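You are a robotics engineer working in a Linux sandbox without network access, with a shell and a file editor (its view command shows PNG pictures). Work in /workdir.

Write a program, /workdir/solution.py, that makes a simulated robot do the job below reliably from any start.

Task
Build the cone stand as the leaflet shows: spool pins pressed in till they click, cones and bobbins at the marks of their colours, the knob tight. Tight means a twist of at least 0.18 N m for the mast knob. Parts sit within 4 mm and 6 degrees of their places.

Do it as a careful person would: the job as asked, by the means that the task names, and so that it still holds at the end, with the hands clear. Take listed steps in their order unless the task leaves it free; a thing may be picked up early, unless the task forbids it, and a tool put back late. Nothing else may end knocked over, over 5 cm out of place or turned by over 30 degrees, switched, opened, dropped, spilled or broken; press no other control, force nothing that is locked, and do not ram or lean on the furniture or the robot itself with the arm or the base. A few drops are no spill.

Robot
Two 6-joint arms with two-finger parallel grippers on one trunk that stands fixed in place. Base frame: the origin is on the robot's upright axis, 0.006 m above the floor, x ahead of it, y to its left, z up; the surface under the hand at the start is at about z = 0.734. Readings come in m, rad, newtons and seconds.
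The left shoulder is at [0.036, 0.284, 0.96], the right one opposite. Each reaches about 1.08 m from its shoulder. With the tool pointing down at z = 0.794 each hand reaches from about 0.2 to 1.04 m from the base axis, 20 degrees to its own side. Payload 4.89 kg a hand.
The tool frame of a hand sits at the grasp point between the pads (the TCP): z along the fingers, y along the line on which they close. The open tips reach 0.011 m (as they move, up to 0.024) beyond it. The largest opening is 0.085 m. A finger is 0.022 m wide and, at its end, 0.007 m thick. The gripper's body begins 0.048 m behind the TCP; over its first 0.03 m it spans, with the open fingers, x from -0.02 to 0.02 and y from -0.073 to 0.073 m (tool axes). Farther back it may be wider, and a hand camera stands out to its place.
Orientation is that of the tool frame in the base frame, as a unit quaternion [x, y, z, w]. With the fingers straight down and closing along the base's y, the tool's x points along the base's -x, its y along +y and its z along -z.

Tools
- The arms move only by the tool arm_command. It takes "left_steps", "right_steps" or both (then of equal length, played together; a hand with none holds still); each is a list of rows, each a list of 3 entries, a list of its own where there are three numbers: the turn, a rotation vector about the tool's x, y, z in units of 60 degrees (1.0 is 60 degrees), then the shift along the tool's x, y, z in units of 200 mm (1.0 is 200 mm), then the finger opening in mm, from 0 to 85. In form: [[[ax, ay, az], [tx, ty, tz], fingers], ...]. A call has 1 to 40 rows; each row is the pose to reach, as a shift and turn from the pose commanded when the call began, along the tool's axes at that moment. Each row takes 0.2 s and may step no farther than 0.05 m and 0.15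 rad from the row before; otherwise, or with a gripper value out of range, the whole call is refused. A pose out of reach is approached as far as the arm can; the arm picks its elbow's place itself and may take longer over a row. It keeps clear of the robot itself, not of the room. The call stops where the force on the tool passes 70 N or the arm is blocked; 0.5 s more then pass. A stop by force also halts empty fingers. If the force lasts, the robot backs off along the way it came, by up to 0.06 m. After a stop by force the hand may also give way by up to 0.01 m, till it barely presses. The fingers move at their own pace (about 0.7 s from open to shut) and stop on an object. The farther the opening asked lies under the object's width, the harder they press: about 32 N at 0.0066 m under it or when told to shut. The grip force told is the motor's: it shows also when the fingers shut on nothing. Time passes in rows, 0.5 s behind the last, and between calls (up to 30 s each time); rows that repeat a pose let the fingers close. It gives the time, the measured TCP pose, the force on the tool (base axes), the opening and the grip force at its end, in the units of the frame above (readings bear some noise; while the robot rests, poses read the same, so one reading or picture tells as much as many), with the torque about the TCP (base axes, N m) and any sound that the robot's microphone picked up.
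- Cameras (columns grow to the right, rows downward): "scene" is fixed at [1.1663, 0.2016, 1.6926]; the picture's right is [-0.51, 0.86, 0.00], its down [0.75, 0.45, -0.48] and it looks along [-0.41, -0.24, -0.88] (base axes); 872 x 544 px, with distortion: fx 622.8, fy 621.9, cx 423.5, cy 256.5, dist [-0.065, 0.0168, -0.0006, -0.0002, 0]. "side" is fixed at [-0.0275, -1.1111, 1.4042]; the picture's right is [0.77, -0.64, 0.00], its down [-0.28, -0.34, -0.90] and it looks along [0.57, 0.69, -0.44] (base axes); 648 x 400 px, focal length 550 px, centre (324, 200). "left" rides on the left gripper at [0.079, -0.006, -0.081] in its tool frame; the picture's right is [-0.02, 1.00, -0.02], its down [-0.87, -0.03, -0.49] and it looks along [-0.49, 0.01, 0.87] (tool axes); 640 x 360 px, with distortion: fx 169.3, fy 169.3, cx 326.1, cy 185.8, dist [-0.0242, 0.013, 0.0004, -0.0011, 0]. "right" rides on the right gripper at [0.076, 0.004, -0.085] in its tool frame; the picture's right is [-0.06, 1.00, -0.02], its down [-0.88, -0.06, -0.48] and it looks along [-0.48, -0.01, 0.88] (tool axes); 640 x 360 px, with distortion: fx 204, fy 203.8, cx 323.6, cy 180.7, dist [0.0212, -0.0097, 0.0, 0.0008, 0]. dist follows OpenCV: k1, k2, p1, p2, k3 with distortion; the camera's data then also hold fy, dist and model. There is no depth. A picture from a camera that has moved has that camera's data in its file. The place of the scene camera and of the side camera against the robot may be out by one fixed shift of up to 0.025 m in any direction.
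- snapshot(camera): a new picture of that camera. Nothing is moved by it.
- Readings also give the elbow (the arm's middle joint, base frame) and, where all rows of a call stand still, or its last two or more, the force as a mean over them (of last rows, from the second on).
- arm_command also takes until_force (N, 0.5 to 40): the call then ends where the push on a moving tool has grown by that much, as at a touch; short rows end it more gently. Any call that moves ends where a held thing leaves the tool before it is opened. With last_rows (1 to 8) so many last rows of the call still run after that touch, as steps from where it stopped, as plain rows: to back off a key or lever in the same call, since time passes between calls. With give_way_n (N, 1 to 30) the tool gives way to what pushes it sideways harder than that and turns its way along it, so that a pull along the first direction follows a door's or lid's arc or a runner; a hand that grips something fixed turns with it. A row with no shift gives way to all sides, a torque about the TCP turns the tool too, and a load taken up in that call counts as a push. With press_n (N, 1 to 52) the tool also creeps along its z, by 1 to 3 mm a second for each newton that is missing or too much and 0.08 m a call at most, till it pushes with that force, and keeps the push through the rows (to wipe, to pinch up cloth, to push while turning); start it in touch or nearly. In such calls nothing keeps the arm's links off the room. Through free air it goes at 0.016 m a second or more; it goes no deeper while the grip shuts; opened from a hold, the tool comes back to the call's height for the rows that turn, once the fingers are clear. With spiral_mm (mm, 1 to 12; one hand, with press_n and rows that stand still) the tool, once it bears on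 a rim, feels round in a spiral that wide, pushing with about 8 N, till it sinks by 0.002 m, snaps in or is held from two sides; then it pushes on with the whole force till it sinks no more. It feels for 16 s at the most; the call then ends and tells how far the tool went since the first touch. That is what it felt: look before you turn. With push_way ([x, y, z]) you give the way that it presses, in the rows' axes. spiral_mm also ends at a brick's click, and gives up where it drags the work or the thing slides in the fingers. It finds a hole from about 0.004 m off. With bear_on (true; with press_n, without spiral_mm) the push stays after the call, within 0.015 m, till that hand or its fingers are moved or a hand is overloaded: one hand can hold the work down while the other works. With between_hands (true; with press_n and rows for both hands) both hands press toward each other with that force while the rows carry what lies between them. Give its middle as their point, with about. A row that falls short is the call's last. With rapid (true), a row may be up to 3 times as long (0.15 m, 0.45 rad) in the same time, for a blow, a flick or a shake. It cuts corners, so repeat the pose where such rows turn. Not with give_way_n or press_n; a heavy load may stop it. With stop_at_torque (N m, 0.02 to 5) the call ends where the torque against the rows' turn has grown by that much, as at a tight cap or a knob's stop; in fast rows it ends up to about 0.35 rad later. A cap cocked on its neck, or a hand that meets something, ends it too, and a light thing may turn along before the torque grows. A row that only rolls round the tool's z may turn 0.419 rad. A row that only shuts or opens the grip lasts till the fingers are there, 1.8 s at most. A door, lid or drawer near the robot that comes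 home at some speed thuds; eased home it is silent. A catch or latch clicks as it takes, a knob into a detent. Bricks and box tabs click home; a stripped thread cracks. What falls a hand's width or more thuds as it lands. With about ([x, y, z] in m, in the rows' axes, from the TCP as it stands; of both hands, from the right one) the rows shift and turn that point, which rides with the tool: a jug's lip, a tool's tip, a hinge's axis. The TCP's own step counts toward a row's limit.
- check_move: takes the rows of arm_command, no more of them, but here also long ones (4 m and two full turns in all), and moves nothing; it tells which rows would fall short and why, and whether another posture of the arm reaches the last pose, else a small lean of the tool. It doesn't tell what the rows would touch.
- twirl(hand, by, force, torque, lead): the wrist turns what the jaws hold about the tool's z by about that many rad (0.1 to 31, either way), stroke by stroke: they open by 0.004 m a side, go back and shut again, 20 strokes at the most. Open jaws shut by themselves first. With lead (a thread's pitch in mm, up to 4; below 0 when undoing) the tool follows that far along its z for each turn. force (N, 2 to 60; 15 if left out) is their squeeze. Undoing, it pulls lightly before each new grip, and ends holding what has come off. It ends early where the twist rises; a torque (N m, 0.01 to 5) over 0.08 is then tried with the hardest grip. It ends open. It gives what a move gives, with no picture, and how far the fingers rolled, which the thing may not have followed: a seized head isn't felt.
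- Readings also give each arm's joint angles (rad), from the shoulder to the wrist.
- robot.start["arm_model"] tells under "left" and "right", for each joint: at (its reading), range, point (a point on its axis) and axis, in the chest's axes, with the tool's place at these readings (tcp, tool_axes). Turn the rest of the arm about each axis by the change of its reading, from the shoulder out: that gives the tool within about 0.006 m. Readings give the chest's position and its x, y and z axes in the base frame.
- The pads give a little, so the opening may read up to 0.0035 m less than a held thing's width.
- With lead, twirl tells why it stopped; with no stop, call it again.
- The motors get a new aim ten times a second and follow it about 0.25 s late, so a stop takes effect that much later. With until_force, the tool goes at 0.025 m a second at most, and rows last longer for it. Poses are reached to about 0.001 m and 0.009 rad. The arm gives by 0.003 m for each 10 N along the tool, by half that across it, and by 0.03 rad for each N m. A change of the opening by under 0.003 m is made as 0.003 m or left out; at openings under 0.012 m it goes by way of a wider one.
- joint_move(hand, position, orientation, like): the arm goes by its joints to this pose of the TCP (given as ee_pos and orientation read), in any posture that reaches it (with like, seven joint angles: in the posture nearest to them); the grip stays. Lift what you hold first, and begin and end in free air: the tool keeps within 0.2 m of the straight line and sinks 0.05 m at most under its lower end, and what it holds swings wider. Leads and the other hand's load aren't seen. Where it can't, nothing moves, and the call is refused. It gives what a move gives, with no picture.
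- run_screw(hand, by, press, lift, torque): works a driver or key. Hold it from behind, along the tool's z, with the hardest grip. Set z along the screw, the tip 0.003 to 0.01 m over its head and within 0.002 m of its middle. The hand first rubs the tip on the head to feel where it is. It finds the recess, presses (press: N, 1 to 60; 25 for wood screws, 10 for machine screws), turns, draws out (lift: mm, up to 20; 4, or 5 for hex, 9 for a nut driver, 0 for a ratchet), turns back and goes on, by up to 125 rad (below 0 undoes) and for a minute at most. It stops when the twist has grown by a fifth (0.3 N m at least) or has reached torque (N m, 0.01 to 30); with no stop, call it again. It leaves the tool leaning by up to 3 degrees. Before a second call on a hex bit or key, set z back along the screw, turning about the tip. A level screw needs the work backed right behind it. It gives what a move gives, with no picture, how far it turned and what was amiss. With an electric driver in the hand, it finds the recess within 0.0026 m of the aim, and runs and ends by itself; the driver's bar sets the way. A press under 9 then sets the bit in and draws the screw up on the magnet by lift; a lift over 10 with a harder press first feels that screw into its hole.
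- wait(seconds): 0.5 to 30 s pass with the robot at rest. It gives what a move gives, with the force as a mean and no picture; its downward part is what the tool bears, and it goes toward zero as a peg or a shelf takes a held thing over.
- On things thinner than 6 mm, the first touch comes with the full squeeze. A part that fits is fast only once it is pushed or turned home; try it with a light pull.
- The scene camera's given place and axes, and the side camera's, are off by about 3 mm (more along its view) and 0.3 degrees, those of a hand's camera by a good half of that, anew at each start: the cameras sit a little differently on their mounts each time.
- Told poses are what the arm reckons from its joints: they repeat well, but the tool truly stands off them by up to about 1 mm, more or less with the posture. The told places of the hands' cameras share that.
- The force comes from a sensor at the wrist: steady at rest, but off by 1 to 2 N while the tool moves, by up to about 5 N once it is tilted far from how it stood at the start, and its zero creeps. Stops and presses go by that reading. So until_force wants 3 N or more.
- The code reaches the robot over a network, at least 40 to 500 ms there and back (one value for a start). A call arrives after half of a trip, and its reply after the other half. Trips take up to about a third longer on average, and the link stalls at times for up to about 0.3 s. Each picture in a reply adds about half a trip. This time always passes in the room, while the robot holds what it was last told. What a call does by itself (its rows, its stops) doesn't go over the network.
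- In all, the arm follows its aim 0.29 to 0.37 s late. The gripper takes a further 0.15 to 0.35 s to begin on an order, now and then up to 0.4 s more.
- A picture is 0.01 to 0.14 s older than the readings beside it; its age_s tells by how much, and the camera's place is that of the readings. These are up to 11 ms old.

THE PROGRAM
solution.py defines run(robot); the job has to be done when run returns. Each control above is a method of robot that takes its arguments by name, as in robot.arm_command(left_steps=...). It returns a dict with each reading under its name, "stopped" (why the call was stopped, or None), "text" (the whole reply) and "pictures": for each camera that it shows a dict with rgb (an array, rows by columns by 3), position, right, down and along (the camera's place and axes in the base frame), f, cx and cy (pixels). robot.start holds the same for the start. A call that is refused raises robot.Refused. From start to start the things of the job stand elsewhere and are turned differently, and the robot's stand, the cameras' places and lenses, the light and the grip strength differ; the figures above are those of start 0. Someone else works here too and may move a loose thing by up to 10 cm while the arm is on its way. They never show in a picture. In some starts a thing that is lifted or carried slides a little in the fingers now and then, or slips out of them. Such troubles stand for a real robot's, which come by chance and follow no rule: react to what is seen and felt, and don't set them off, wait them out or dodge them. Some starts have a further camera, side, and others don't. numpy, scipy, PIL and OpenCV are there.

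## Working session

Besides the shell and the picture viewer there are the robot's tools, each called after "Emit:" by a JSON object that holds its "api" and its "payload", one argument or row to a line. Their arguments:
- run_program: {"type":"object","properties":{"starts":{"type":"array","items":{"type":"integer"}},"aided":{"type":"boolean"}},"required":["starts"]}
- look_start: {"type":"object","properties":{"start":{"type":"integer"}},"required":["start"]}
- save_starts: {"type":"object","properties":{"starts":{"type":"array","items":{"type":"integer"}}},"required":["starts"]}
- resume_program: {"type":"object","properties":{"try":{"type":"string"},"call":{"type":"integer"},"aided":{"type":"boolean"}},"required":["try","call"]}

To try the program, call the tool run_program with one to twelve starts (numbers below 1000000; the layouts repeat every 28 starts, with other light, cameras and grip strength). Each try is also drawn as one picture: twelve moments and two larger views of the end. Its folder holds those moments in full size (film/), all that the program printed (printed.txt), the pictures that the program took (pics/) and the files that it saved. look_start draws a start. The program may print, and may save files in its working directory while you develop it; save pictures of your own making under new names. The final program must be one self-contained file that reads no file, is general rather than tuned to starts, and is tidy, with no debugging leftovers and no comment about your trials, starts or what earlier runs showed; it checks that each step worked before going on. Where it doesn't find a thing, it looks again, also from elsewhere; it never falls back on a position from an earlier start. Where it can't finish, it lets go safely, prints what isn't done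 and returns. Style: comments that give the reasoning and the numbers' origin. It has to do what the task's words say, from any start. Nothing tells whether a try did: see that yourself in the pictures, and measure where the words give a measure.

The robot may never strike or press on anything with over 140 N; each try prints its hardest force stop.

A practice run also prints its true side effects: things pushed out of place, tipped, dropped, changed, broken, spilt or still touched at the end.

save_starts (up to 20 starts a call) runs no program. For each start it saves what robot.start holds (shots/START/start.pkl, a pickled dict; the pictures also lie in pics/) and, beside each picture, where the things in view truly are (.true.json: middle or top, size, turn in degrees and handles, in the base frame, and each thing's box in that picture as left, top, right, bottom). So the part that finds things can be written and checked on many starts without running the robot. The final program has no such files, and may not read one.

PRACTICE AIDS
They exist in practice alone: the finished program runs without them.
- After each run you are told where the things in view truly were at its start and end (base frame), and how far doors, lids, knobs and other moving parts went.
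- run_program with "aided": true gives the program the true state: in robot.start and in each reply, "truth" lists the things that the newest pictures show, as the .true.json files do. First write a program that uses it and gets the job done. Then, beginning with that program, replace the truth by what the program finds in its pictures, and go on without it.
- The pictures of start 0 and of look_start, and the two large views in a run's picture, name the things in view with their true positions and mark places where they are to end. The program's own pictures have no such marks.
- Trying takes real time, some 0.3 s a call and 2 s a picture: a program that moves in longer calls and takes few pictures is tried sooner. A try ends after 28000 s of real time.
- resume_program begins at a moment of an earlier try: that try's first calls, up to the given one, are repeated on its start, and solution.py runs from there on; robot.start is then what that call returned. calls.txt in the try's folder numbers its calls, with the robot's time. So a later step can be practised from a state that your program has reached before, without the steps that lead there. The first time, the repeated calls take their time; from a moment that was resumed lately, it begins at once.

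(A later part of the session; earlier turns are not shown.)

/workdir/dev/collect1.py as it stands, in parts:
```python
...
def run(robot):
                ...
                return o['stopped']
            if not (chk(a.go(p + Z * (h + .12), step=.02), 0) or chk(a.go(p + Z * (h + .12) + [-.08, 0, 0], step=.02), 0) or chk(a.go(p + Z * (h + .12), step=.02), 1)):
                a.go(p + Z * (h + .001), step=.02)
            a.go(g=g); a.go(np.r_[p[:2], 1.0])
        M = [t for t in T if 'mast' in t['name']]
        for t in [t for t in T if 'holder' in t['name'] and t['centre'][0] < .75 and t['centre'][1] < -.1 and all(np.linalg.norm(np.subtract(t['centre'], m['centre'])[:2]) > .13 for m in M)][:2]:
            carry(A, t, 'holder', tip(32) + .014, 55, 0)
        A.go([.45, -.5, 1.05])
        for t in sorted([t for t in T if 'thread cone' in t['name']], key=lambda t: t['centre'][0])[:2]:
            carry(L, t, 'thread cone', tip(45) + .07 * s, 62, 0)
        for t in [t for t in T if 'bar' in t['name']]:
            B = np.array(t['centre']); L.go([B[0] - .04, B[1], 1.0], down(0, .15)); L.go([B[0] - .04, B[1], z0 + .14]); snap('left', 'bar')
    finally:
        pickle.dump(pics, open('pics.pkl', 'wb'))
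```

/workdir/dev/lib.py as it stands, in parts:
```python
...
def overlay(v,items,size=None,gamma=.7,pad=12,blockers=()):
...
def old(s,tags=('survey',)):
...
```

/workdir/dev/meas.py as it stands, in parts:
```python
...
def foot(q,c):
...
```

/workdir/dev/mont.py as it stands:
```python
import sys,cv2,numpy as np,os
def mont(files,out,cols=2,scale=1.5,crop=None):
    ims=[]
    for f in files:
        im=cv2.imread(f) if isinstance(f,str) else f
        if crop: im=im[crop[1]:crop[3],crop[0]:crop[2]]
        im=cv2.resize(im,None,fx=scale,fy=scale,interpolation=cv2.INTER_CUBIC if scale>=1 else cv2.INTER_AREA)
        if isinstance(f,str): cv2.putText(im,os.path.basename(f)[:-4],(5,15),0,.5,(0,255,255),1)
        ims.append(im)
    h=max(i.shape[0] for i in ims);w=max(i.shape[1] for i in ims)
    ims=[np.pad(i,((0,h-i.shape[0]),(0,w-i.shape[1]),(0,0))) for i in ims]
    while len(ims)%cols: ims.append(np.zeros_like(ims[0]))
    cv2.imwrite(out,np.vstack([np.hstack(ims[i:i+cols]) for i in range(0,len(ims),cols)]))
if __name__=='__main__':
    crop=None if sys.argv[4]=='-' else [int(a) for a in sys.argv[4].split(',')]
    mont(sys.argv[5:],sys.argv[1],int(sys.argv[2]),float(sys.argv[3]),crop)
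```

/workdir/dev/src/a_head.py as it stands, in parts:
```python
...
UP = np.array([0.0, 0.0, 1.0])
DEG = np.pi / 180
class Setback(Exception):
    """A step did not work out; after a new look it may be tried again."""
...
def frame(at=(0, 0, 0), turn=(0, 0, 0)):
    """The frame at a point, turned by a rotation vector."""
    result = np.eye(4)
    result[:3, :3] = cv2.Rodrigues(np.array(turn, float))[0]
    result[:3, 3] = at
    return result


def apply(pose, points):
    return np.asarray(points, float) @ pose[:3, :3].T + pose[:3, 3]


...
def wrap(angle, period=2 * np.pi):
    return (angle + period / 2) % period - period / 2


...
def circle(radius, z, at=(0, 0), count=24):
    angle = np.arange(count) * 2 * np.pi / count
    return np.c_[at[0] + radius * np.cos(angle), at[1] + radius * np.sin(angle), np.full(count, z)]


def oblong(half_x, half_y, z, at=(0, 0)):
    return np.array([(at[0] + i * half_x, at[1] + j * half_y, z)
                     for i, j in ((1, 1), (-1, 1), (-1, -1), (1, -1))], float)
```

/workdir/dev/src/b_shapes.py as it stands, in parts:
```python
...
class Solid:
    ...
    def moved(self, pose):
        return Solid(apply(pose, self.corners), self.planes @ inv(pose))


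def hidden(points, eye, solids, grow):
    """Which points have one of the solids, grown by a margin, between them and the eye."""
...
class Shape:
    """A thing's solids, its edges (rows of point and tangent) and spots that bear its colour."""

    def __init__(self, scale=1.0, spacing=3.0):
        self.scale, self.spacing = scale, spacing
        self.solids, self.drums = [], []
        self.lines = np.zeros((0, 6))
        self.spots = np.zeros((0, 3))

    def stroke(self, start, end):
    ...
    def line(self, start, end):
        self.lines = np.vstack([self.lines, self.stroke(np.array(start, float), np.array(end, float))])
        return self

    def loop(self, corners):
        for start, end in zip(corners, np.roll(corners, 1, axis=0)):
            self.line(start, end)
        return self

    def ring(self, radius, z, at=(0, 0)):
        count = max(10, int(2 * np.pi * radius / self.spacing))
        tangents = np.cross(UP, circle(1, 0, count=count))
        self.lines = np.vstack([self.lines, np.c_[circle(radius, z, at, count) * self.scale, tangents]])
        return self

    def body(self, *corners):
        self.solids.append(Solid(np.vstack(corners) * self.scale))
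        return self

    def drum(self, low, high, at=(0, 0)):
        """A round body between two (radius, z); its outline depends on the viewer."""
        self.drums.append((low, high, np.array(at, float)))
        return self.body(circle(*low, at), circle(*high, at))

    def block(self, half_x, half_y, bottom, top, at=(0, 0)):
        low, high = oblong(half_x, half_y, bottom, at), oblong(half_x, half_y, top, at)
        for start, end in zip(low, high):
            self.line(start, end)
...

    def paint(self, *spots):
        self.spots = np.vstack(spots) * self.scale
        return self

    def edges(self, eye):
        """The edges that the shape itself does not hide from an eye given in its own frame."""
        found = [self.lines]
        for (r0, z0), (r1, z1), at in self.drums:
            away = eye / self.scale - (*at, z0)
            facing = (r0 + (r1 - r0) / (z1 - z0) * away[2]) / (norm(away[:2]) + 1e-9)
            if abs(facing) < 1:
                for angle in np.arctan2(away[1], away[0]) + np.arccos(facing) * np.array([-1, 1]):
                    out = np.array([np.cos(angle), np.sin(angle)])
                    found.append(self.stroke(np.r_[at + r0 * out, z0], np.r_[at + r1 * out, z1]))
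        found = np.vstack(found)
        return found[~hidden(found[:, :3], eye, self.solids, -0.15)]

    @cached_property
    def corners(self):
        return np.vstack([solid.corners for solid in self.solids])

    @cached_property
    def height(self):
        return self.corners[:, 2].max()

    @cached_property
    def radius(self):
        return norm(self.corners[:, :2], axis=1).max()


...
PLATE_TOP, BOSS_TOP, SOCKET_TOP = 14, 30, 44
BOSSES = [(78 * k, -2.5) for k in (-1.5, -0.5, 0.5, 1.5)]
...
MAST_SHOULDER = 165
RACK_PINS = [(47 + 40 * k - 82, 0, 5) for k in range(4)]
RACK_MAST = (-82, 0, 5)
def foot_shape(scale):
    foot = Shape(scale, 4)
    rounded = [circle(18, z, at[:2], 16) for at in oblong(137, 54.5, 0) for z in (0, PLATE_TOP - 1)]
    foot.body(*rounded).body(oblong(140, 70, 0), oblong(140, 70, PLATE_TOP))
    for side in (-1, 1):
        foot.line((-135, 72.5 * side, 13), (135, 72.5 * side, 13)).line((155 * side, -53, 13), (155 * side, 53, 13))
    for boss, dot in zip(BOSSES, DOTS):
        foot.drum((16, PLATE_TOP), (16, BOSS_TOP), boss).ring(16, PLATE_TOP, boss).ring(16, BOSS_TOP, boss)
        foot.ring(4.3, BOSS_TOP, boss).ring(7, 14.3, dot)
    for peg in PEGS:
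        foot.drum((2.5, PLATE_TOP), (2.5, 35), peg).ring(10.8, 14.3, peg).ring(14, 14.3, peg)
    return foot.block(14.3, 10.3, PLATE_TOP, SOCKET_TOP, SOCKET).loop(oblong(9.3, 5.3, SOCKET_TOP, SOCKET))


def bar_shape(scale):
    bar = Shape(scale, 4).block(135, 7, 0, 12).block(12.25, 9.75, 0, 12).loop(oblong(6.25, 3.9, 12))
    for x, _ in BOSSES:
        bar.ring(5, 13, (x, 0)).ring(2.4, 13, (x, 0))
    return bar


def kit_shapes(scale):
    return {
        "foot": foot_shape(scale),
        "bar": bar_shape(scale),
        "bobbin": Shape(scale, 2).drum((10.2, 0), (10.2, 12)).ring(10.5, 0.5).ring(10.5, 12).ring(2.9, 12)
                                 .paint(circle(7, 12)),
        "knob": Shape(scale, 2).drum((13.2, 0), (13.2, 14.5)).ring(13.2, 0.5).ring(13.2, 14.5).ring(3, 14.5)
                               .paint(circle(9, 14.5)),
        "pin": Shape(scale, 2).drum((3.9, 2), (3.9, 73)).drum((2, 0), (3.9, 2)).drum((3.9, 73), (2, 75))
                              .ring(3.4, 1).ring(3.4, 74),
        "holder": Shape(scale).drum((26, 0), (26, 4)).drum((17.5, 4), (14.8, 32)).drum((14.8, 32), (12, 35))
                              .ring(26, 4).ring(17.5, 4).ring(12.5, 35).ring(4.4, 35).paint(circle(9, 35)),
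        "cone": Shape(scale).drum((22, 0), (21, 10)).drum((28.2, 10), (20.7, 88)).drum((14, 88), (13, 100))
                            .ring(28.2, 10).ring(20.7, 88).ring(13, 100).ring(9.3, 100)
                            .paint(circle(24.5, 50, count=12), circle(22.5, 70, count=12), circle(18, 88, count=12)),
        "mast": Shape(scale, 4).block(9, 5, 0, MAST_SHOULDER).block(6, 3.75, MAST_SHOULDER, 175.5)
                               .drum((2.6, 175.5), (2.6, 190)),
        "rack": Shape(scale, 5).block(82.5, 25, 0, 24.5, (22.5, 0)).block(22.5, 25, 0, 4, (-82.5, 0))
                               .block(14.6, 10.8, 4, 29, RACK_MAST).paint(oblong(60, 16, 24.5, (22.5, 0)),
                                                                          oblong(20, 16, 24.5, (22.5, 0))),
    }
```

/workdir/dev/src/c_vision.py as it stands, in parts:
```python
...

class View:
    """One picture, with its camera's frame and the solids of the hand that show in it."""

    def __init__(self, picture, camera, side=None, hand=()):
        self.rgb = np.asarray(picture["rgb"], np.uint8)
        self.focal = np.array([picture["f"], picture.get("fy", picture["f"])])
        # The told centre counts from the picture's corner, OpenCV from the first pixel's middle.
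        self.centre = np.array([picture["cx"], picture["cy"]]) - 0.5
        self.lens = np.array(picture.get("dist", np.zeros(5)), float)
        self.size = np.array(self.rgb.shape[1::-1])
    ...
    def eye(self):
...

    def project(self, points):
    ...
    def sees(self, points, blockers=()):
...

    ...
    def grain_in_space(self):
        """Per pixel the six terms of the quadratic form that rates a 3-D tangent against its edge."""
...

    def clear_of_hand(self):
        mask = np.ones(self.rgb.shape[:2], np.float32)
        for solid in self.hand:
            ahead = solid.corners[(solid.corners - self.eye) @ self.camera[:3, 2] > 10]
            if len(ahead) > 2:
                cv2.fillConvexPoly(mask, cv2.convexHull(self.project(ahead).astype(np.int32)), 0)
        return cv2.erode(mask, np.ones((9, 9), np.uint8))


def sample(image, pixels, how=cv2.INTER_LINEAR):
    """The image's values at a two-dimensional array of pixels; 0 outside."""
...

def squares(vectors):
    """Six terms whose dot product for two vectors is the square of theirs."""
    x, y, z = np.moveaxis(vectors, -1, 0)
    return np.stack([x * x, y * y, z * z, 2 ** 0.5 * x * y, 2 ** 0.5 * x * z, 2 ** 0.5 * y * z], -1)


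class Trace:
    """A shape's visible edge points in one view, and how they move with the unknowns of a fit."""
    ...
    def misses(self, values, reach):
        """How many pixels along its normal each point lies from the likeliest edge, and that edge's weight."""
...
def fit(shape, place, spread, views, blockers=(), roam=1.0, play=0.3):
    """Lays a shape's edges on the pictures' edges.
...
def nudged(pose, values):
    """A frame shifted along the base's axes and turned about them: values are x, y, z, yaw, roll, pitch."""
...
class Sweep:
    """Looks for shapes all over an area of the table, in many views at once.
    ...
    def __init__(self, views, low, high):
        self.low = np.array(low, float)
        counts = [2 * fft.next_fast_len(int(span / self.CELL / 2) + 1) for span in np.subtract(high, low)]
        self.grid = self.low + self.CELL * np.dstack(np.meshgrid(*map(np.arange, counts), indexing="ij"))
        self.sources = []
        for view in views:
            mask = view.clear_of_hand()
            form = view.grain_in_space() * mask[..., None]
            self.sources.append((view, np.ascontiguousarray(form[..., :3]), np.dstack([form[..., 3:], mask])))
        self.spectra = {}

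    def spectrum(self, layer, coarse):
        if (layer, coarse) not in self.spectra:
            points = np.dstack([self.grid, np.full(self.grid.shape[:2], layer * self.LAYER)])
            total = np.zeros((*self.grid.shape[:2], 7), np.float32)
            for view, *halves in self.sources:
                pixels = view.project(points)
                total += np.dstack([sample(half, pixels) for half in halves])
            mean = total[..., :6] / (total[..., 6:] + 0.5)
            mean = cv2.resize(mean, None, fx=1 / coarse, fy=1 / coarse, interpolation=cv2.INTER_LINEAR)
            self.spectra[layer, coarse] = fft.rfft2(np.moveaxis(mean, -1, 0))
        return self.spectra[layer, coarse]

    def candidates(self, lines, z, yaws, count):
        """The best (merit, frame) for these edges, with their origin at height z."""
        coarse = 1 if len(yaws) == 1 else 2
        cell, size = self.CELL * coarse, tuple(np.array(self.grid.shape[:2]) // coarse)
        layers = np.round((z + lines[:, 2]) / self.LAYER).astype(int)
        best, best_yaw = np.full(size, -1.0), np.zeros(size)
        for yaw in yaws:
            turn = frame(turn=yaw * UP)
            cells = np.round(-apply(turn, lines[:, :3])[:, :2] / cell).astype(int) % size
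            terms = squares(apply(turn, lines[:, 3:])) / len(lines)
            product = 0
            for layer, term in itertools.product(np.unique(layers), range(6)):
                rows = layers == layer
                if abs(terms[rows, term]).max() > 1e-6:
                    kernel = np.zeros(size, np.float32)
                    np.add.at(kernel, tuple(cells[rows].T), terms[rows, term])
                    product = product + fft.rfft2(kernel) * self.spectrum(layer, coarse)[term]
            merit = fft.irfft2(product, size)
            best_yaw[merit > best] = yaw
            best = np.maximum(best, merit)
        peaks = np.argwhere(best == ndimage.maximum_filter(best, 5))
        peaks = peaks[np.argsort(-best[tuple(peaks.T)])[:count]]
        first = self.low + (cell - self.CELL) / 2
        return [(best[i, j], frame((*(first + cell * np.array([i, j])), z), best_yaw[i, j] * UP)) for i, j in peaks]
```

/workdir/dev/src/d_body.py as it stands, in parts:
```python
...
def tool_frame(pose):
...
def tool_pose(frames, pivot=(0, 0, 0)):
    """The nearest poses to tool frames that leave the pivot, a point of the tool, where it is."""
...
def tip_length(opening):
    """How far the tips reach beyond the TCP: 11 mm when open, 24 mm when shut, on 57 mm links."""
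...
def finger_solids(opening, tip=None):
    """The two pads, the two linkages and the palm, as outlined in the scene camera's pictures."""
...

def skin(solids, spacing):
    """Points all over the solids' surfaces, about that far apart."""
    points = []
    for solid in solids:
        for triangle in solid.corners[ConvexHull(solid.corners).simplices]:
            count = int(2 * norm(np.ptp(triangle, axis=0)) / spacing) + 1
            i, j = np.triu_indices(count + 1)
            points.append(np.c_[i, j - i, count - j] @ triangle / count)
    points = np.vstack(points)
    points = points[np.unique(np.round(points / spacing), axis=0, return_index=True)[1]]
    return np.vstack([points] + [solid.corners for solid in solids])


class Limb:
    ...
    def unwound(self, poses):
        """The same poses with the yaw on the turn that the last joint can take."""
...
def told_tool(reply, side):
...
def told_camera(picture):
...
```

View /workdir/v/a.png

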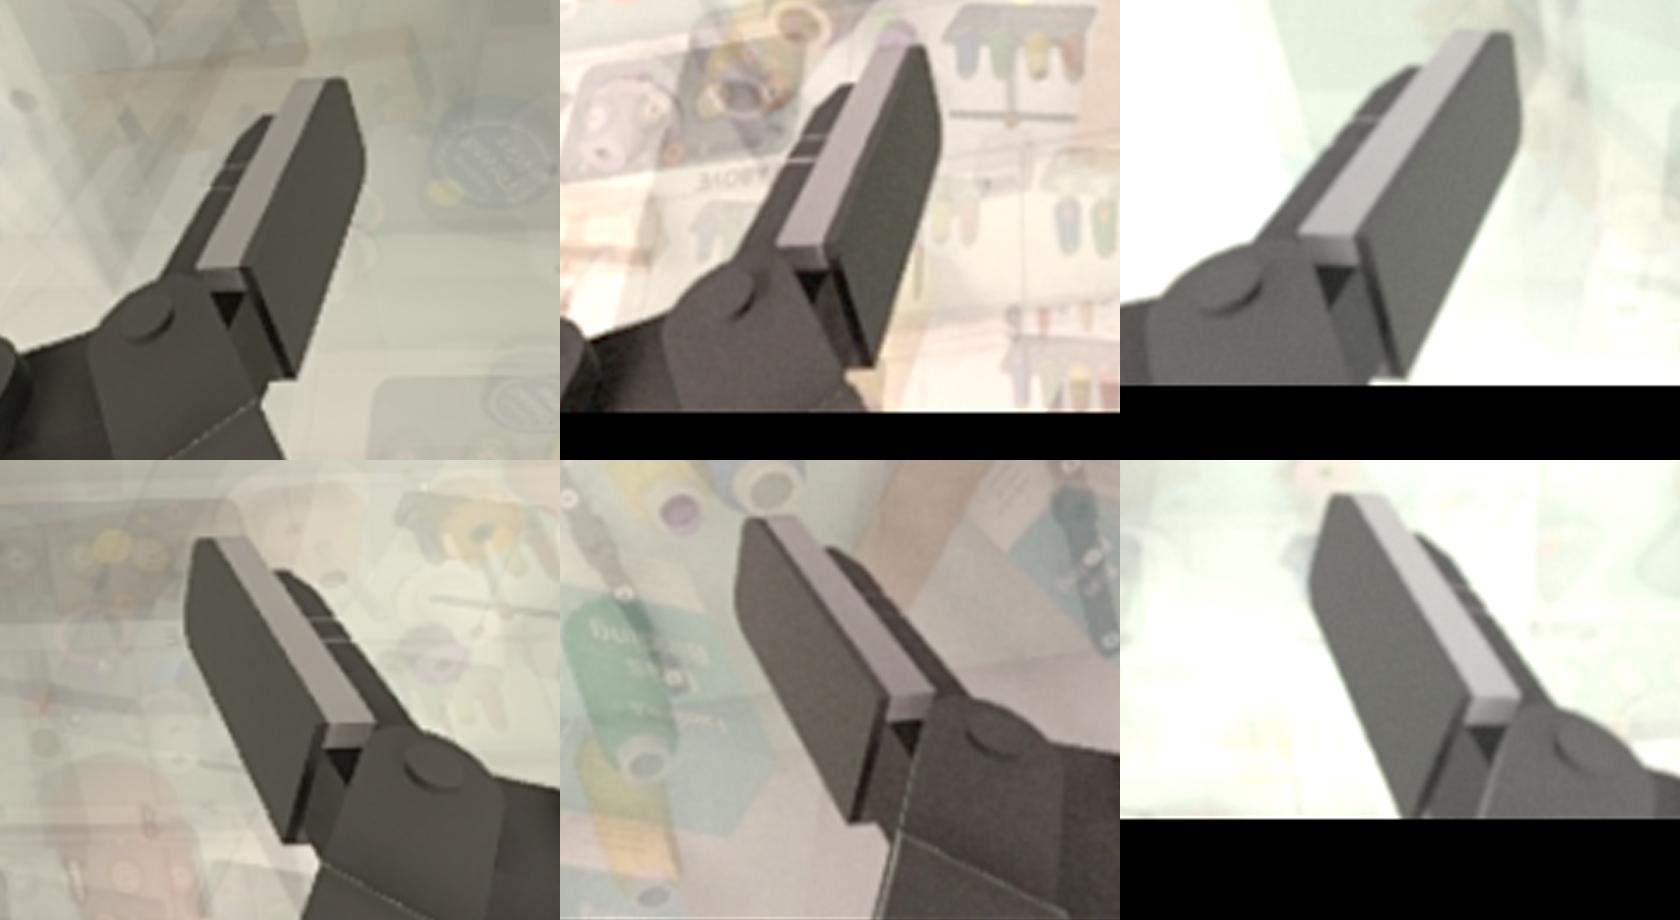

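```bash
cd /workdir && cat > /tmp/t5.py <<'E'
exec(open('/workdir/dev/lib.py').read())
def pads(w,p):
    S=Shape(1,1.0);t=tip_length(w);ids=[]
    for g in (-1,1):
        a,m,b=g*w/2,g*(w/2+p[0]),g*(w/2+p[1])
        for i,l in enumerate((((-11,a,t-30),(-11,a,t-6)),((-6,a,t),(6,a,t)),((11,m,t-36),(11,m,t-6)),((11,b,t-36),(11,b,t-14)),((11,m,t-p[2]),(11,b,t-p[2])))):
            S.line(*l);ids+=[i]*(len(S.lines)-len(ids))
    return S,np.array(ids)
D=[]
for s in (33,39,46,52,53,54):
    P=pickle.load(open(f'/workdir/runs/006_start{s}/pics.pkl','rb'))
    for side in ('left','right'):
        D.append([View(q[2],inv(told_tool(q[3],side))@told_camera(q[2])) for q in P if q[0]=='survey' and q[1]==side])
    del P
for p in ((1.3,6.4,37.5),(1.2,6.5,37.3)):
  S,ids=pads(85.2,p);A=[];B=[]
  for V in D:
    r=fit(S,lambda x,v:frame(x),(2,2,2),V,play=.1);t=Trace(S,lambda x,v:frame(x),r.values,V[0],());m,w=t.misses(r.values,2);sl=np.einsum('ni,nik->nk',t.normals,t.by_shift);sg=np.sign(t.edges[:,1]);i=ids[V[0].sees(S.lines[:,:3]+r.values)]
    with np.errstate(all='ignore'): q=[m/sl[:,1]*sg,m/sl[:,2],m/sl[:,1]*sg,m/sl[:,1]*sg,m/sl[:,2]]
    A.append(np.r_[r.values,r.score,[np.median(q[k][i==k]) if (i==k).any() else np.nan for k in range(5)]])
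  if p[0]==1.3: print(np.array(A))
  print(p,np.nanmean(A,0),np.nanstd(A,0))
A=[]
for s in range(28):
    d=pickle.load(open(f'shots/{s}/start.pkl','rb'))
    for side in ('left','right'):
        p=d['pictures'][side];r=fit(S,lambda x,v:frame(x),(2,2,2),[View(p,inv(told_tool(d,side))@told_camera(p))],play=.1);A.append(np.r_[r.values,r.score])
print(np.mean(A,0),np.std(A,0),np.min(A,0),np.max(A,0))
E
python /tmp/t5.py
```

```text
[[ 1.08 -1.54  0.27  0.89  0.01 -0.05 -0.16  0.02 -0.21]
 [ 3.93  1.16 -0.37  0.85 -0.14  0.31 -0.23 -0.13 -0.25]
 [-1.76 -0.58  4.14  0.84 -0.16 -0.6  -0.2  -0.07 -0.71]
 [ 2.39  1.4  -0.15  0.86 -0.21 -0.45 -0.17 -0.17 -0.45]
 [ 3.44 -0.07 -2.52  0.8   0.03 -0.31  0.05  0.14 -0.13]
 [ 0.47  1.13 -1.73  0.88  0.03 -0.03  0.07  0.17 -0.06]
 [ 1.07  1.51  0.81  0.86 -0.01  0.61  0.09  0.06  0.3 ]
 [-0.36 -1.59  0.08  0.84 -0.01 -0.03 -0.04  0.09 -0.2 ]
 [-2.17 -1.55  0.53  0.83  0.02 -0.14 -0.01  0.1  -0.17]
 [-0.02  0.15 -1.08  0.89 -0.07 -0.33  0.04  0.02 -0.37]
 [ 0.03  0.95  2.    0.82  0.07 -0.32  0.16  0.21  0.14]
 [ 0.92  1.04  0.69  0.78 -0.14  0.24 -0.08 -0.08 -0.07]]
(1.3, 6.4, 37.5) [ 0.75  0.17  0.22  0.85 -0.05 -0.09 -0.04  0.03 -0.18] [1.77 1.16 1.65 0.03 0.09 0.33 0.12 0.12 0.25]
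(1.2, 6.5, 37.3) [ 0.75  0.17  0.1   0.85 -0.05  0.05  0.05 -0.07 -0.25] [1.77 1.16 1.65 0.03 0.09 0.34 0.12 0.13 0.24]
[0.83 0.57 0.3  0.9 ] [1.26 1.17 2.   0.02] [-2.61 -1.95 -4.34  0.79] [3.47 3.86 4.76 0.93]
```

```bash
cd /workdir && python - <<'E'
import re
p='dev/src/b_shapes.py';s=open(p).read()
s=s.replace('''    """A thing's solids, its edges (rows of point and tangent) and spots that bear its colour."""''','''    """A thing's solids, its edges (rows of point and tangent) and its spots (point, tone, paint)."""''')
s=s.replace("self.spots = np.zeros((0, 3))","self.spots = np.zeros((0, 5))")
s=s.replace('''    def paint(self, *spots):
        self.spots = np.vstack(spots) * self.scale
        return self
''','''    def mark(self, *points, tone=0.0, paint=0.0):
        """Spots that are light (tone over 0) or dark, or that bear the thing's colour (paint over 0) or don't."""
        points = np.vstack(points) * self.scale
        self.spots = np.vstack([self.spots, np.c_[points, np.tile((tone, paint), (len(points), 1)) / len(points)]])
        return self
''')
s=s[:s.index('def bar_shape')]+'''def bar_shape(scale):
    bar = Shape(scale, 4).block(135, 7, 0, 12).block(12.25, 9.75, 0, 12).loop(oblong(6.25, 3.9, 12))
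    for x, _ in BOSSES:
        bar.ring(5, 13, (x, 0)).ring(2.4, 13, (x, 0))
        bar.mark(circle(3.5, 13, (x, 0), 6), tone=1).mark((x - 12, 0, 12), (x + 12, 0, 12), tone=-1)
    return bar


def wheel_shape(scale, radius, height):
    wheel = Shape(scale, 2).drum((radius - 0.2, 0), (radius - 0.2, height))
    wheel.ring(radius, 0.5).ring(radius, height).ring(3, height)
    return wheel.mark(circle(radius - 3.5, height), paint=1).mark(circle(radius + 12, height), paint=-0.5)


def pin_shape(scale):
    pin = Shape(scale, 2).drum((3.9, 2), (3.9, 73)).drum((2, 0), (3.9, 2)).drum((3.9, 73), (2, 75))
    return pin.ring(3.4, 1).ring(3.4, 74)


def holder_shape(scale):
    holder = Shape(scale).drum((26, 0), (26, 4)).drum((17.5, 4), (14.8, 32)).drum((14.8, 32), (12, 35))
    holder.ring(26, 4).ring(17.5, 4).ring(12.5, 35).ring(4.4, 35)
    return holder.mark(circle(9, 35), tone=1).mark(circle(1.5, 35, count=6), tone=-1)


def cone_shape(scale):
    cone = Shape(scale).drum((22, 0), (21, 10)).drum((28.2, 10), (20.7, 88)).drum((14, 88), (13, 100))
    cone.ring(28.2, 10).ring(20.7, 88).ring(13, 100).ring(9.3, 100)
    return cone.mark(circle(22.6, 70), circle(18, 88), paint=1)


def mast_shape(scale):
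    mast = Shape(scale, 4).block(9, 5, 0, MAST_SHOULDER)
    mast.spacing = 1.5
    return mast.block(6, 3.75, MAST_SHOULDER, 175.5).drum((2.6, 175.5), (2.6, 190)).ring(2.3, 190)


def rack_shape(scale):
    rack = Shape(scale, 5).block(82.5, 25, 0, 24.5, (22.5, 0)).block(22.5, 25, 0, 4, (-82.5, 0))
    rack.block(14.6, 10.8, 4, 29, RACK_MAST)
    return rack.mark(*[oblong(x, 16, 24.5, (22.5, 0)) for x in (15, 45, 75)], paint=1)


def cradle_shape(scale, upturned):
    plate, ridge = ((10, 14), (0, 10)) if upturned else ((0, 4), (4, 14))
    cradle = Shape(scale, 5).block(90, 25, *plate).block(5, 25, *ridge, (-70, 0)).block(5, 25, *ridge, (70, 0))
    return cradle.mark(*[oblong(x, 16, plate[1]) for x in (15, 45, 84)], paint=1)


def leaflet_shape():
    """An A3 sheet (420 x 297) that leans back by 30 degrees on a strut; its lower part is in view."""
    leaflet = Shape(1, 8).body([(x, y, z) for x, z in ((0, 0), (0, 2), (148, 259), (220, 0)) for y in (-210, 210)])
    return leaflet.line((0, -210, 2), (0, 210, 2)).line((0, -210, 2), (74, -210, 130.5)).line((0, 210, 2), (74, 210, 130.5))


def carton_shape():
    """The carton is only to be avoided: room for it on any face, round the middle of its colour."""
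    carton = Shape().body(circle(90, 0, count=12), circle(90, 140, count=12))
    return carton.mark(*[circle(radius, z, count=8) for radius in (10, 25) for z in (25, 50)], paint=1)


@lru_cache(maxsize=None)
def shapes_of(kind, scale):
    """The shapes in which a kind of thing may show on the table."""
    if kind == "cradle":
        return [cradle_shape(scale, False), cradle_shape(scale, True)]
    makers = {"foot": foot_shape, "bar": bar_shape, "pin": pin_shape, "holder": holder_shape, "cone": cone_shape,
              "mast": mast_shape, "rack": rack_shape,
              "bobbin": lambda s: wheel_shape(s, 10.5, 12), "knob": lambda s: wheel_shape(s, 13.3, 14.5),
              "leaflet": lambda s: leaflet_shape(), "carton": lambda s: carton_shape()}
    return [makers[kind](scale)]


'''
s=s.replace('''        found = np.vstack(found)
        return found[~hidden''','''        found = np.vstack(found)
        return found[~hidden''')
s=s.replace("    return foot.block(14.3","    foot.mark(*[circle(9, BOSS_TOP, boss, 6) for boss in BOSSES], tone=1)\n    foot.mark([(*boss, BOSS_TOP) for boss in BOSSES], tone=-1)\n    return foot.block(14.3") if 0 else s
open(p,'w').write(s)

p='dev/src/c_vision.py';s=open(p).read()
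s=s.replace('''class View:
''','''# Hues in degrees, measured against the table's colour, which takes out each camera's cast.
HUES = {"red": 2, "orange": 24, "wood": 29, "yellow": 51, "green": 118, "teal": -172, "blue": -143,
        "purple": -84, "pink": -30}


class View:
''',1)
s=s.replace('''    def clear_of_hand(self):''','''    @cached_property
    def tint(self):
        """Per pixel: how light it is against its surroundings (-1 to 1), and its colour as a 2-D vector."""
        light = np.log(self.smooth + 12)
        red, green, blue = np.moveaxis(light - np.median(light[::4, ::4][self.clear_of_hand[::4, ::4] > 0], 0), -1, 0)
        around = cv2.resize(ndimage.median_filter(light[4::8, 4::8].mean(-1), 9), tuple(self.size))
        return np.dstack([np.tanh(2 * (light.mean(-1) - around)), red - (green + blue) / 2, 0.866 * (green - blue)])

    @cached_property
    def clear_of_hand(self):''')
s=s.replace('''def squares(''','''def painted(tint, colour):
    """How well tints show a colour, 0 to 1. Hues scatter by some 10 degrees; greys stay under a length of 0.12."""
    chroma = tint[..., 1] + 1j * tint[..., 2]
    miss = wrap(np.angle(chroma) - HUES.get(colour, 0) * DEG)
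    return abs(chroma) ** 2 / (abs(chroma) ** 2 + 0.2 ** 2) * np.exp(-0.5 * (miss / (17 * DEG)) ** 2)


def likeness(shape, pose, colour, views, blockers=()):
    """How well the pictures show the shape's light, dark and coloured spots: 0 by chance, 1 at best."""
    if not len(shape.spots):
        return 1.0
    points = apply(pose, shape.spots[:, :3])
    shown, counts = np.zeros((len(points), 2)), np.zeros(len(points))
    for view in views:
        seen = view.sees(points, blockers)
        if len(shape.lines):
            seen &= ~hidden(shape.spots[:, :3], apply(inv(pose), view.eye), shape.solids, -0.3)
        if seen.any():
            tint = sample(view.tint, view.project(points[None, seen]))[0]
            shown[seen] += np.c_[tint[:, 0], painted(tint, colour)]
            counts += seen
    return (shown * shape.spots[:, 3:]).sum() / (counts @ abs(shape.spots[:, 3:]).sum(1) + 1e-9)


def squares(''')
s=s.replace('''            mask = view.clear_of_hand()
            form = view.grain_in_space() * mask[..., None]
            self.sources.append((view, np.ascontiguousarray(form[..., :3]), np.dstack([form[..., 3:], mask])))
        self.spectra = {}
''','''            mask = view.clear_of_hand[..., None]
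            form = view.grain_in_space()
            self.sources.append((view, form[..., :3] * mask, form[..., 3:] * mask, np.dstack([view.tint * mask, mask])))
        self.spectra = {}
''')
a=s.index('    def spectrum(');b=s.index('        coarse = 1 if')
s=s[:a]+'''    def spectrum(self, layer, coarse, colour):
        """A plane's six edge terms, its tone and how well it shows the colour, Fourier transformed."""
        if layer not in self.spectra:
            points = np.dstack([self.grid, np.full(self.grid.shape[:2], layer * self.LAYER)])
            points = cv2.resize(points, None, fx=0.5, fy=0.5)
            total = np.zeros((*self.grid.shape[:2], 10), np.float32)
            for view, *images in self.sources:
                pixels = cv2.resize(view.project(points).astype(np.float32), None, fx=2, fy=2)
                total += cv2.merge([sample(image, pixels) for image in images])
            total = cv2.resize(total, None, fx=1 / coarse, fy=1 / coarse)
            mean = total[..., :9] / (total[..., 9:] + 0.5)
            mean[..., 7] = painted(mean[..., 6:], colour)
            self.spectra[layer] = fft.rfft2(np.moveaxis(mean[..., :8], -1, 0))
        return self.spectra[layer]

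    def candidates(self, shape, colour, rest, yaws, count):
        """The likeliest frames for a shape that lies as the frame rest does, shifted and turned by one of the yaws."""
        lines = shape.edges(apply(inv(rest), rest[:3, 3] + 1000 * UP))
        points = np.vstack([lines[:, :3], shape.spots[:, :3]])
        terms = np.zeros((len(points), 8))
        terms[len(lines):, 6:] = 0.5 * shape.spots[:, 3:] / (abs(shape.spots[:, 3:]).sum() + 1e-9)
        self.spectra = {}
'''+s[b:]
s=s.replace("layers = np.round((z + lines[:, 2]) / self.LAYER).astype(int)","layers = np.round(apply(rest, points)[:, 2] / self.LAYER).astype(int)")
s=s.replace('''            turn = frame(turn=yaw * UP)
            cells = np.round(-apply(turn, lines[:, :3])[:, :2] / cell).astype(int) % size
            terms = squares(apply(turn, lines[:, 3:])) / len(lines)
''','''            turned = frame(turn=yaw * UP) @ rest
            cells = np.round(-apply(turned, points)[:, :2] / cell).astype(int) % size
            terms[:len(lines), :6] = squares(lines[:, 3:] @ turned[:3, :3].T) / max(len(lines), 1)
''')
s=s.replace("range(6)):\n                rows","range(8)):\n                rows").replace("self.spectrum(layer, coarse)[term]","self.spectrum(layer, coarse, colour)[term]")
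s=s.replace("        return [(best[i, j], frame((*(first + cell * np.array([i, j])), z), best_yaw[i, j] * UP)) for i, j in peaks]","        return [frame((*(first + cell * np.array([i, j])), 0), best_yaw[i, j] * UP) @ rest for i, j in peaks]")
open(p,'w').write(s)

p='dev/src/d_body.py';s=open(p).read()
s=s.replace('''def skin(''','''def pad_edges(opening):
    """What the hand's camera shows of the pads: 22 x 37.5 mm, 1.2 mm of dark rubber on a light plate."""
    pads, tip = Shape(spacing=1), tip_length(opening)
    for side in (-1, 1):
        face, seam, back = side * (opening / 2 + np.array([0, 1.25, 6.45]))
        pads.line((-11, face, tip - 30), (-11, face, tip - 6)).line((-6, face, tip), (6, face, tip))
        pads.line((11, seam, tip - 36), (11, seam, tip - 6)).line((11, back, tip - 36), (11, back, tip - 14))
        pads.line((11, seam, tip - 37.5), (11, back, tip - 37.5))
    return pads


def skin(''')
s+='''def straight(start, end, stride=40.0):
    """Poses from start (left out) to end, within a row's limits of 50 mm and 0.15 rad."""
    count = int(max(norm(end[:3] - start[:3]) / stride, norm(end[3:] - start[3:]) / 0.13)) + 1
    return np.linspace(start, end, count + 1)[1:]


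class Arm(Limb):
    """Moves one arm and takes its camera's pictures."""

    def __init__(self, robot, side):
        super().__init__(robot.start, side)
        self.robot, self.reading = robot, robot.start
        self.opening = 85
        self.held = None
        # Where the pads and the camera truly are against their told frames; see Scene.calibrate.
        self.pad_error, self.camera_error = np.eye(4), np.eye(4)
        # At rest the hand is in front of its own shoulder, short of the table and of the other arm's way.
        self.rest = np.r_[self.shoulder + (360, 0, 80), 0, 0]

    @property
    def frame(self):
        return told_tool(self.reading, self.side) @ self.pad_error

    @property
    def pose(self):
        return self.unwound(tool_pose(self.frame))

    @property
    def width(self):
        return 1000 * self.reading[self.side + "_gripper_width"]

    @property
    def force(self):
        return np.array(self.reading[self.side + "_force"])

    @property
    def torque(self):
        return np.array(self.reading[self.side + "_torque"])

    def command(self, steps, **options):
        """Plays frames given in the tool's present one. True if the call ended early."""
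        steps = [self.pad_error @ step @ inv(self.pad_error) for step in steps]
        rows = [[(Rotation.from_matrix(step[:3, :3]).as_rotvec() / (60 * DEG)).tolist(),
                 (step[:3, 3] / 200).tolist(), float(self.opening)] for step in steps]
        try:
            self.reading = self.robot.arm_command(**{self.side + "_steps": rows}, **options)
        except self.robot.Refused as refusal:
            raise Setback(f"a move was refused: {refusal}") from refusal
        stopped = self.reading["stopped"] or ""
        if self.held and ("left the tool" in stopped or self.width < 3):
            part, self.held = self.held, None
            part.attach(None)
            part.lost = True
            raise Setback(f"the {part} slipped out of the fingers")
        if stopped and not options:
            raise Setback(f"the {self.side} arm was stopped: {stopped}")
        return bool(stopped)

    def move(self, poses, **options):
        """Goes through poses, one a row, reckoned from the measured pose so that errors don't add up."""
        # 22 rows keep a call's whole turn under half a revolution.
        for first in range(0, len(poses), 22):
            if self.command([inv(self.frame) @ tool_frame(pose) for pose in poses[first:first + 22]], **options):
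                return True
        return False

    def go(self, pose, stride=25.0):
        self.move([*straight(self.pose, pose, stride), pose])

    def settle(self, pose, point):
        """Goes to a pose and corrects until a point of the tool is within 0.25 mm of its aim, sideways."""
        for _ in range(4):
            self.go(pose)
            if norm((apply(self.frame, point) - apply(tool_frame(pose), point))[:2]) < 0.25:
                break

    def feel(self, shift, force):
        """Shifts the tool slowly, without a turn. True if it met that much more force on the way."""
        step = np.array(shift, float) @ self.frame[:3, :3]
        shares = np.linspace(0, 1, min(int(norm(step) / 3), 38) + 2)[1:]
        return self.command([frame(share * step) for share in shares], until_force=force)

    def slide(self, shift):
        """Shifts the tool without a turn."""
        step = np.array(shift, float) @ self.frame[:3, :3]
        self.command([frame(share * step) for share in np.linspace(0, 1, int(norm(step) / 15) + 2)[1:]])

    def fingers(self, opening):
        if opening != self.opening:
            self.opening = opening
            self.command([np.eye(4)] * 2)

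    def look(self):
        picture = self.robot.snapshot(camera=self.side)["pictures"][self.side]
        hand = [solid.moved(self.frame) for solid in finger_solids(self.width)]
        return View(picture, told_camera(picture) @ self.camera_error, self.side, hand)


'''
open(p,'w').write(s)
E
cat > dev/src/e_scene.py <<'E'
# ---------------------------------------------------------------- what is where

# What there is to find, large and plain things first, as they hide and resemble the small ones.
INVENTORY = [("leaflet", None), ("rack", "wood"), ("mast", None), *[("pin", None)] * 4,
             *[("cone", colour) for colour in ("red", "yellow", "green", "blue")], ("bar", None),
             ("cradle", "wood"), *[("holder", None)] * 4, ("knob", "orange"), ("bobbin", "pink"),
             ("bobbin", "purple"), ("carton", "teal")]
# The turn after which a thing looks the same again; things not listed are round.
PERIODS = {"foot": 360, "rack": 360, "leaflet": 360, "bar": 180, "cradle": 180, "mast": 180}
# Edges agree by 0.5 or more where a thing is, and by about 0.25 after a fit to mere clutter.
GOOD_EDGES, GOOD_LIKENESS = 0.36, 0.1


class Thing:
    """A thing and where it is believed to be: on the table, or relative to a parent thing or arm."""

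    def __init__(self, kind, colour, shape):
        self.kind, self.colour, self.shape = kind, colour, shape
        self.parent, self.local = None, None
        self.lost = True

    def __str__(self):
        return f"{self.colour} {self.kind}" if self.kind in ("cone", "bobbin") else self.kind

    @property
    def frame(self):
        return self.parent.frame @ self.local if self.parent else self.local

    @frame.setter
    def frame(self, pose):
        self.local = inv(self.parent.frame) @ pose if self.parent else pose

    def attach(self, parent, pose=None):
        pose = self.frame if pose is None else pose
        self.parent = parent
        self.frame = pose

    @property
    def middle(self):
        return apply(self.frame, self.shape.height / 2 * UP)

    @property
    def solids(self):
        return [solid.moved(self.frame) for solid in self.shape.solids]


def freedom(kind, span):
    """How far a thing that is believed to be within span mm may be off in x, y, z, yaw, roll and pitch."""
    yaw = span / 100 if kind in PERIODS else 1e-4
    # The bar may lie on its cradle with one end or both.
    lift, slope = (span, span / 100) if kind == "bar" else (0.1, 1e-4)
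    return span, span, lift, yaw, slope, slope


class Scene:
    """The things on the table, kept up to date from the pictures."""

    def __init__(self):
        self.table = self.scale = self.foot = self.area = None
        self.things = []

    def all(self, kind):
        return [thing for thing in self.things if thing.kind == kind]

    def known(self, but=()):
        return [thing for thing in self.things if not thing.lost and thing not in but]

    def blockers(self, thing):
        return [solid for other in self.known([thing]) if other.kind != "carton" for solid in other.solids]

    def discover(self, views, low, high):
        """Finds the foot, from it the table's height and the kit's scale, and then all the rest."""
        sweep, nominal, found = Sweep(views, low, high), foot_shape(1), []
        # The task gives the table at 734 mm, give or take 10, and sizes that differ by some percent.
        for scale, z in itertools.product((0.95, 1.0, 1.05), (732, 744)):
            for pose in sweep.candidates(foot_shape(scale), None, frame(z * UP), np.arange(0, 360, 4) * DEG, 2):
                match = fit(nominal, lambda v, _: nudged(pose, v[:4]) @ zoom(scale + v[4]),
                            (3, 3, 5, 0.03, 0.02), views, play=1.5)
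                found.append((match.score, nudged(pose, match.values[:4]), scale + match.values[4]))
        score, pose, self.scale = max(found, key=lambda entry: entry[0])
        if score < GOOD_EDGES:
            raise Setback("the foot is not to be seen")
        self.table, self.area = pose[2, 3], (low, high)
        self.things = [Thing(kind, colour, shapes_of(kind, self.scale)[0]) for kind, colour in [("foot", None), *INVENTORY]]
        self.foot = self.things[0]
        self.foot.frame, self.foot.lost = pose, False
        self.find_lost(views, sweep)

    def find_lost(self, views, sweep):
        """Gives each lost thing the best place in these views that no known thing takes up."""
        guesses = {}
        for thing in [thing for thing in self.things if thing.lost]:
            sort = thing.kind, thing.colour
            if sort not in guesses:
                guesses[sort] = self.guesses(thing, views, sweep)
            blockers = self.blockers(thing)
            for shape, pose, parent in guesses[sort]:
                if self.rate(thing, shape, pose, views, blockers, 1.0)[0]:
                    thing.shape, thing.lost = shape, False
                    thing.attach(parent, pose)
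                    break

    def guesses(self, thing, views, sweep):
        """Places (shape, frame, parent) at which the views show such a thing, the best first."""
        tries = []
        if thing.kind in ("pin", "mast"):
            slots = RACK_PINS if thing.kind == "pin" else [RACK_MAST]
            tries = [(thing.shape, rack.frame @ frame(self.scale * np.array(slot)), rack)
                     for rack in self.all("rack") if not rack.lost for slot in slots]
        else:
            # The leaflet faces the robot; yaw steps keep a thing's ends within 5 mm.
            yaws = np.arange(-45, 45, 2) if thing.kind == "leaflet" else np.arange(0, PERIODS.get(thing.kind, 1), 3)
            lifts = (0, 7, 14) if thing.kind == "bar" else (0,)
            for shape, lift in itertools.product(shapes_of(thing.kind, self.scale), lifts):
                rest = frame((self.table + lift) * UP)
                count = 4 if len(yaws) > 1 else 14
                tries += [(shape, pose, None) for pose in sweep.candidates(shape, thing.colour, rest, yaws * DEG, count)]
        blockers, rated = self.blockers(thing), []
        for shape, pose, parent in tries:
            if likeness(shape, pose, thing.colour, views, blockers) > GOOD_LIKENESS / 2:
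                merit, pose = self.rate(thing, shape, pose, views, blockers, 1.0 if parent else 3.0)
                if merit:
                    rated.append((merit, shape, pose, parent))
        return [entry[1:] for entry in sorted(rated, key=lambda entry: -entry[0])]

    @staticmethod
    def rate(thing, shape, pose, views, blockers, span):
        """The merit of a place for a thing (0 if the views don't show it there) and the place refined."""
        if not len(shape.lines):
            return max(likeness(shape, pose, thing.colour, views, blockers) - 0.3, 0), pose
        match = fit(shape, lambda v, _: nudged(pose, v), freedom(thing.kind, span), views, blockers, play=1.0)
        pose = nudged(pose, match.values)
        alike = likeness(shape, pose, thing.colour, views, blockers)
        return (match.share > 0.4 and match.score > GOOD_EDGES and alike > GOOD_LIKENESS) * (match.score + alike), pose


E
python - <<'E'
p='/workdir/dev/src/a_head.py';s=open(p).read()
s=s.replace('''def apply(''','''def zoom(scale):
    return np.diag([scale, scale, scale, 1.0])


def apply(''');open(p,'w').write(s)
E
cat >> dev/lib.py <<'E'
NAMES=dict(foot='foot',bar='bar',pin='pin',holder='holder',cone='thread cone',mast='mast',bobbin='bobbin')
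def terr(t,T):
    d=[norm(t.middle[:2]-1e3*np.array(u['centre'][:2])) for u in T if NAMES.get(t.kind,'?') in u['name']]
    return min(d) if d else -1
def report(S,V,T):
    out=[]
    for t in S.things:
        if t.lost: out.append(f'{t}:LOST');continue
        b=S.blockers(t);sc=fit(t.shape,lambda x,v:nudged(t.frame,x),(.01,.01),V,b,0).score if len(t.shape.lines) else 0
        out.append('%s %d/%d:%.0f'%(t.kind[:3],sc*100,100*likeness(t.shape,t.frame,t.colour,V,b),terr(t,T)))
    return ' '.join(out).replace('/100','').replace(':-1','')
E
cat > /tmp/t2.py <<'E'
exec(open('/workdir/dev/lib.py').read())
I=[]
for s in (33,39,46,52,53,54):
    V,T=old(s);t0=time.time();S=Scene();S.discover(V,(450,-800),(1380,760));print(s,round(time.time()-t0),report(S,V,T),S.things[-1].lost or S.things[-1].frame[:2,3])
    I+=[overlay(V[i],[(t.shape,t.frame) for t in S.known() if len(t.shape.lines)]) for i in (1,)]
mont(I,'v/a.png',3,1)
E
python /tmp/t2.py
```

```text
33 43 foo 52:4 lea 76 rac 69/85 mas 50:4 pin 54:41 pin 49:4 pin 47:4 pin 44:4 con 58/79:2 con 61/85:2 con 64/68:1 con 58/73:2 bar:LOST cra 70/80 hol 54/53:4 hol 50/44:5 hol 54/40:5 hol 53/33:4 kno 60/58 bob 47/42:2 bob 54/55:4 car 0/90 [1132.  468.]
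39 45 foo 52:3 lea 72 rac 64/82 mast:LOST pin 47:38 pin 44:2 pin 41:3 pin 41:2 con 54/81:2 con 61/83:2 con 49/60:2 con 51/68:2 bar 40/43:1 cra 48/78 hol 68/62:2 hol 54/56:2 hol 54/54:2 hol 49/26:1 kno 59/44 bob 45/37:2 bob 49/54:2 car 0/67 [1310.  330.]
46 43 foo 55:1 lea 73 rac 66/82 mas 51:1 pin 52:41 pin 49:1 pin 41:1 pin 37:1 con 57/86:1 con 65/88:1 con 60/67:2 con 57/79:1 bar 48/52:2 cra 59/84 hol 61/59:1 hol 57/59:1 hol 57/46:0 hol 53/27:0 kno 68/57 bob 56/48:1 bob 58/52:1 car 0/66 [1172.  488.]
52 45 foo 55:1 lea 80 rac 57/75 mas 39:2 pin:LOST pin:LOST pin:LOST pin:LOST con 63/79:0 con 65/87:1 con 56/63:1 con 60/77:1 bar:LOST cra 50/82 hol 61/69:1 hol 66/61:2 hol 61/60:2 hol 59/60:2 kno 68/50 bob 61/49:1 bob 62/55:0 car 0/77 [1126.  468.]
53 43 foo 53:2 lea 72 rac 65/83 mas 59:1 pin 61:1 pin 56:0 pin 52:41 pin 50:1 con 59/80:4 con 75/88:5 con 60/61:4 con 56/75:4 bar 56/48:4 cra 53/76 hol 57/68:0 hol 54/53:1 hol 54/50:1 hol 57/43:1 kno 61/47 bob 46/50:1 bob 54/56:4 car 0/83 [1290.  520.]
54 46 foo 56:1 lea 77 rac 70/79 mast:LOST pin 55:2 pin 55:38 pin 50:3 pin 49:2 con 60/81:2 con 57/85:1 con 56/66:1 con 62/76:1 bar 58/49:2 cra 56/77 hol 64/63:3 hol 61/58:3 hol 54/62:3 hol 51/31:3 kno 74/49 bob 59/53:2 bob 53/53:1 car 0/82 [1190.  608.]
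```

```bash
cd /workdir && cat > /tmp/t6.py <<'E'
exec(open('/workdir/dev/lib.py').read())
for s,z0,k in ((33,743,.962),(39,737,1.008),(52,738,.973),(54,736.5,1.02)):
    V,T=old(s);b=[t for t in T if 'bar' in t['name']][0];print(s,b,[(t['tilt']) for t in T if 'mast' in t['name'] or 'pin' in t['name']])
    sw=Sweep(V,(450,-800),(1380,760));sh=bar_shape(k)
    for lift in (0,7,14):
        o=[]
        for P in sw.candidates(sh,None,frame((z0+lift)*UP),np.arange(0,180,3)*DEG,12):
            o.append('%.0f(%d)'%(norm(P[:2,3]-1e3*np.array(b['centre'][:2])),100*likeness(sh,P,None,V)))
        print(lift,*o)
E
python /tmp/t6.py
```

```text
33 {'name': 'thread guide bar', 'centre': [0.905, 0.436, 0.75], 'size': [0.26, 0.019, 0.012], 'yaw': -16.0, 'tilt': 2, 'foot_top_z': [0.74, 0.76]} [0, 0, 0, 0]
0 414(0) 427(2) 410(0) 438(1) 423(1) 404(4) 419(4) 2(28) 466(1) 441(0) 419(0) 401(-1)
7 421(2) 417(2) 432(3) 411(4) 405(1) 411(3) 449(1) 396(2) 421(0) 373(10) 4(25) 336(7)
14 413(2) 400(0) 408(2) 404(3) 426(3) 385(3) 431(0) 447(0) 375(11) 336(9) 398(3) 444(6)
39 {'name': 'thread guide bar', 'centre': [0.98, 0.221, 0.744], 'size': [0.272, 0.02, 0.012], 'yaw': 136.0, 'tilt': 0, 'foot_top_z': [0.738, 0.75]} [0, 0, 0, 0]
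0 1(33) 80(27) 26(8) 76(25) 22(5) 460(-1) 384(-1) 42(3) 432(-2) 50(5) 364(-1) 348(0)
7 6(24) 29(4) 452(22) 376(14) 53(1) 440(0) 80(21) 364(0) 380(0) 416(-1) 456(0) 344(-1)
14 27(4) 37(4) 54(3) 74(4) 415(6) 376(1) 424(1) 352(1) 103(5) 444(0) 397(4) 407(7)
52 {'name': 'thread guide bar', 'centre': [0.901, 0.339, 0.758], 'size': [0.263, 0.019, 0.012], 'yaw': -17.0, 'tilt': 6, 'foot_top_z': [0.738, 0.777]} [0, 0, 0, 0]
0 398(5) 463(-1) 553(-1) 494(-1) 572(2) 440(-1) 410(-1) 518(0) 966(5) 988(0) 491(4) 1031(0)
7 470(10) 397(16) 547(15) 3(16) 497(-3) 559(-1) 524(-2) 548(-1) 990(1) 968(4) 418(6) 969(3)
14 3(17) 420(3) 494(3) 474(3) 455(3) 400(2) 529(4) 552(4) 354(3) 339(3) 77(21) 353(2)
54 {'name': 'thread guide bar', 'centre': [0.823, 0.534, 0.741], 'size': [0.276, 0.02, 0.012], 'yaw': 26.0, 'tilt': 0, 'foot_top_z': [0.735, 0.747]} [0, 0, 0, 0]
0 1(43) 1137(0) 1109(4) 80(35) 1086(-1) 1065(0) 1084(1) 81(34) 685(1) 603(-1) 634(-2) 545(2)
7 1117(0) 1083(3) 1059(1) 1065(0) 683(18) 1139(0) 486(-1) 481(5) 1046(2) 604(10) 4(16) 471(5)
14 1103(2) 1089(0) 1071(1) 1050(0) 472(0) 1040(2) 485(0) 457(3) 459(1) 570(1) 478(1) 601(0)
```

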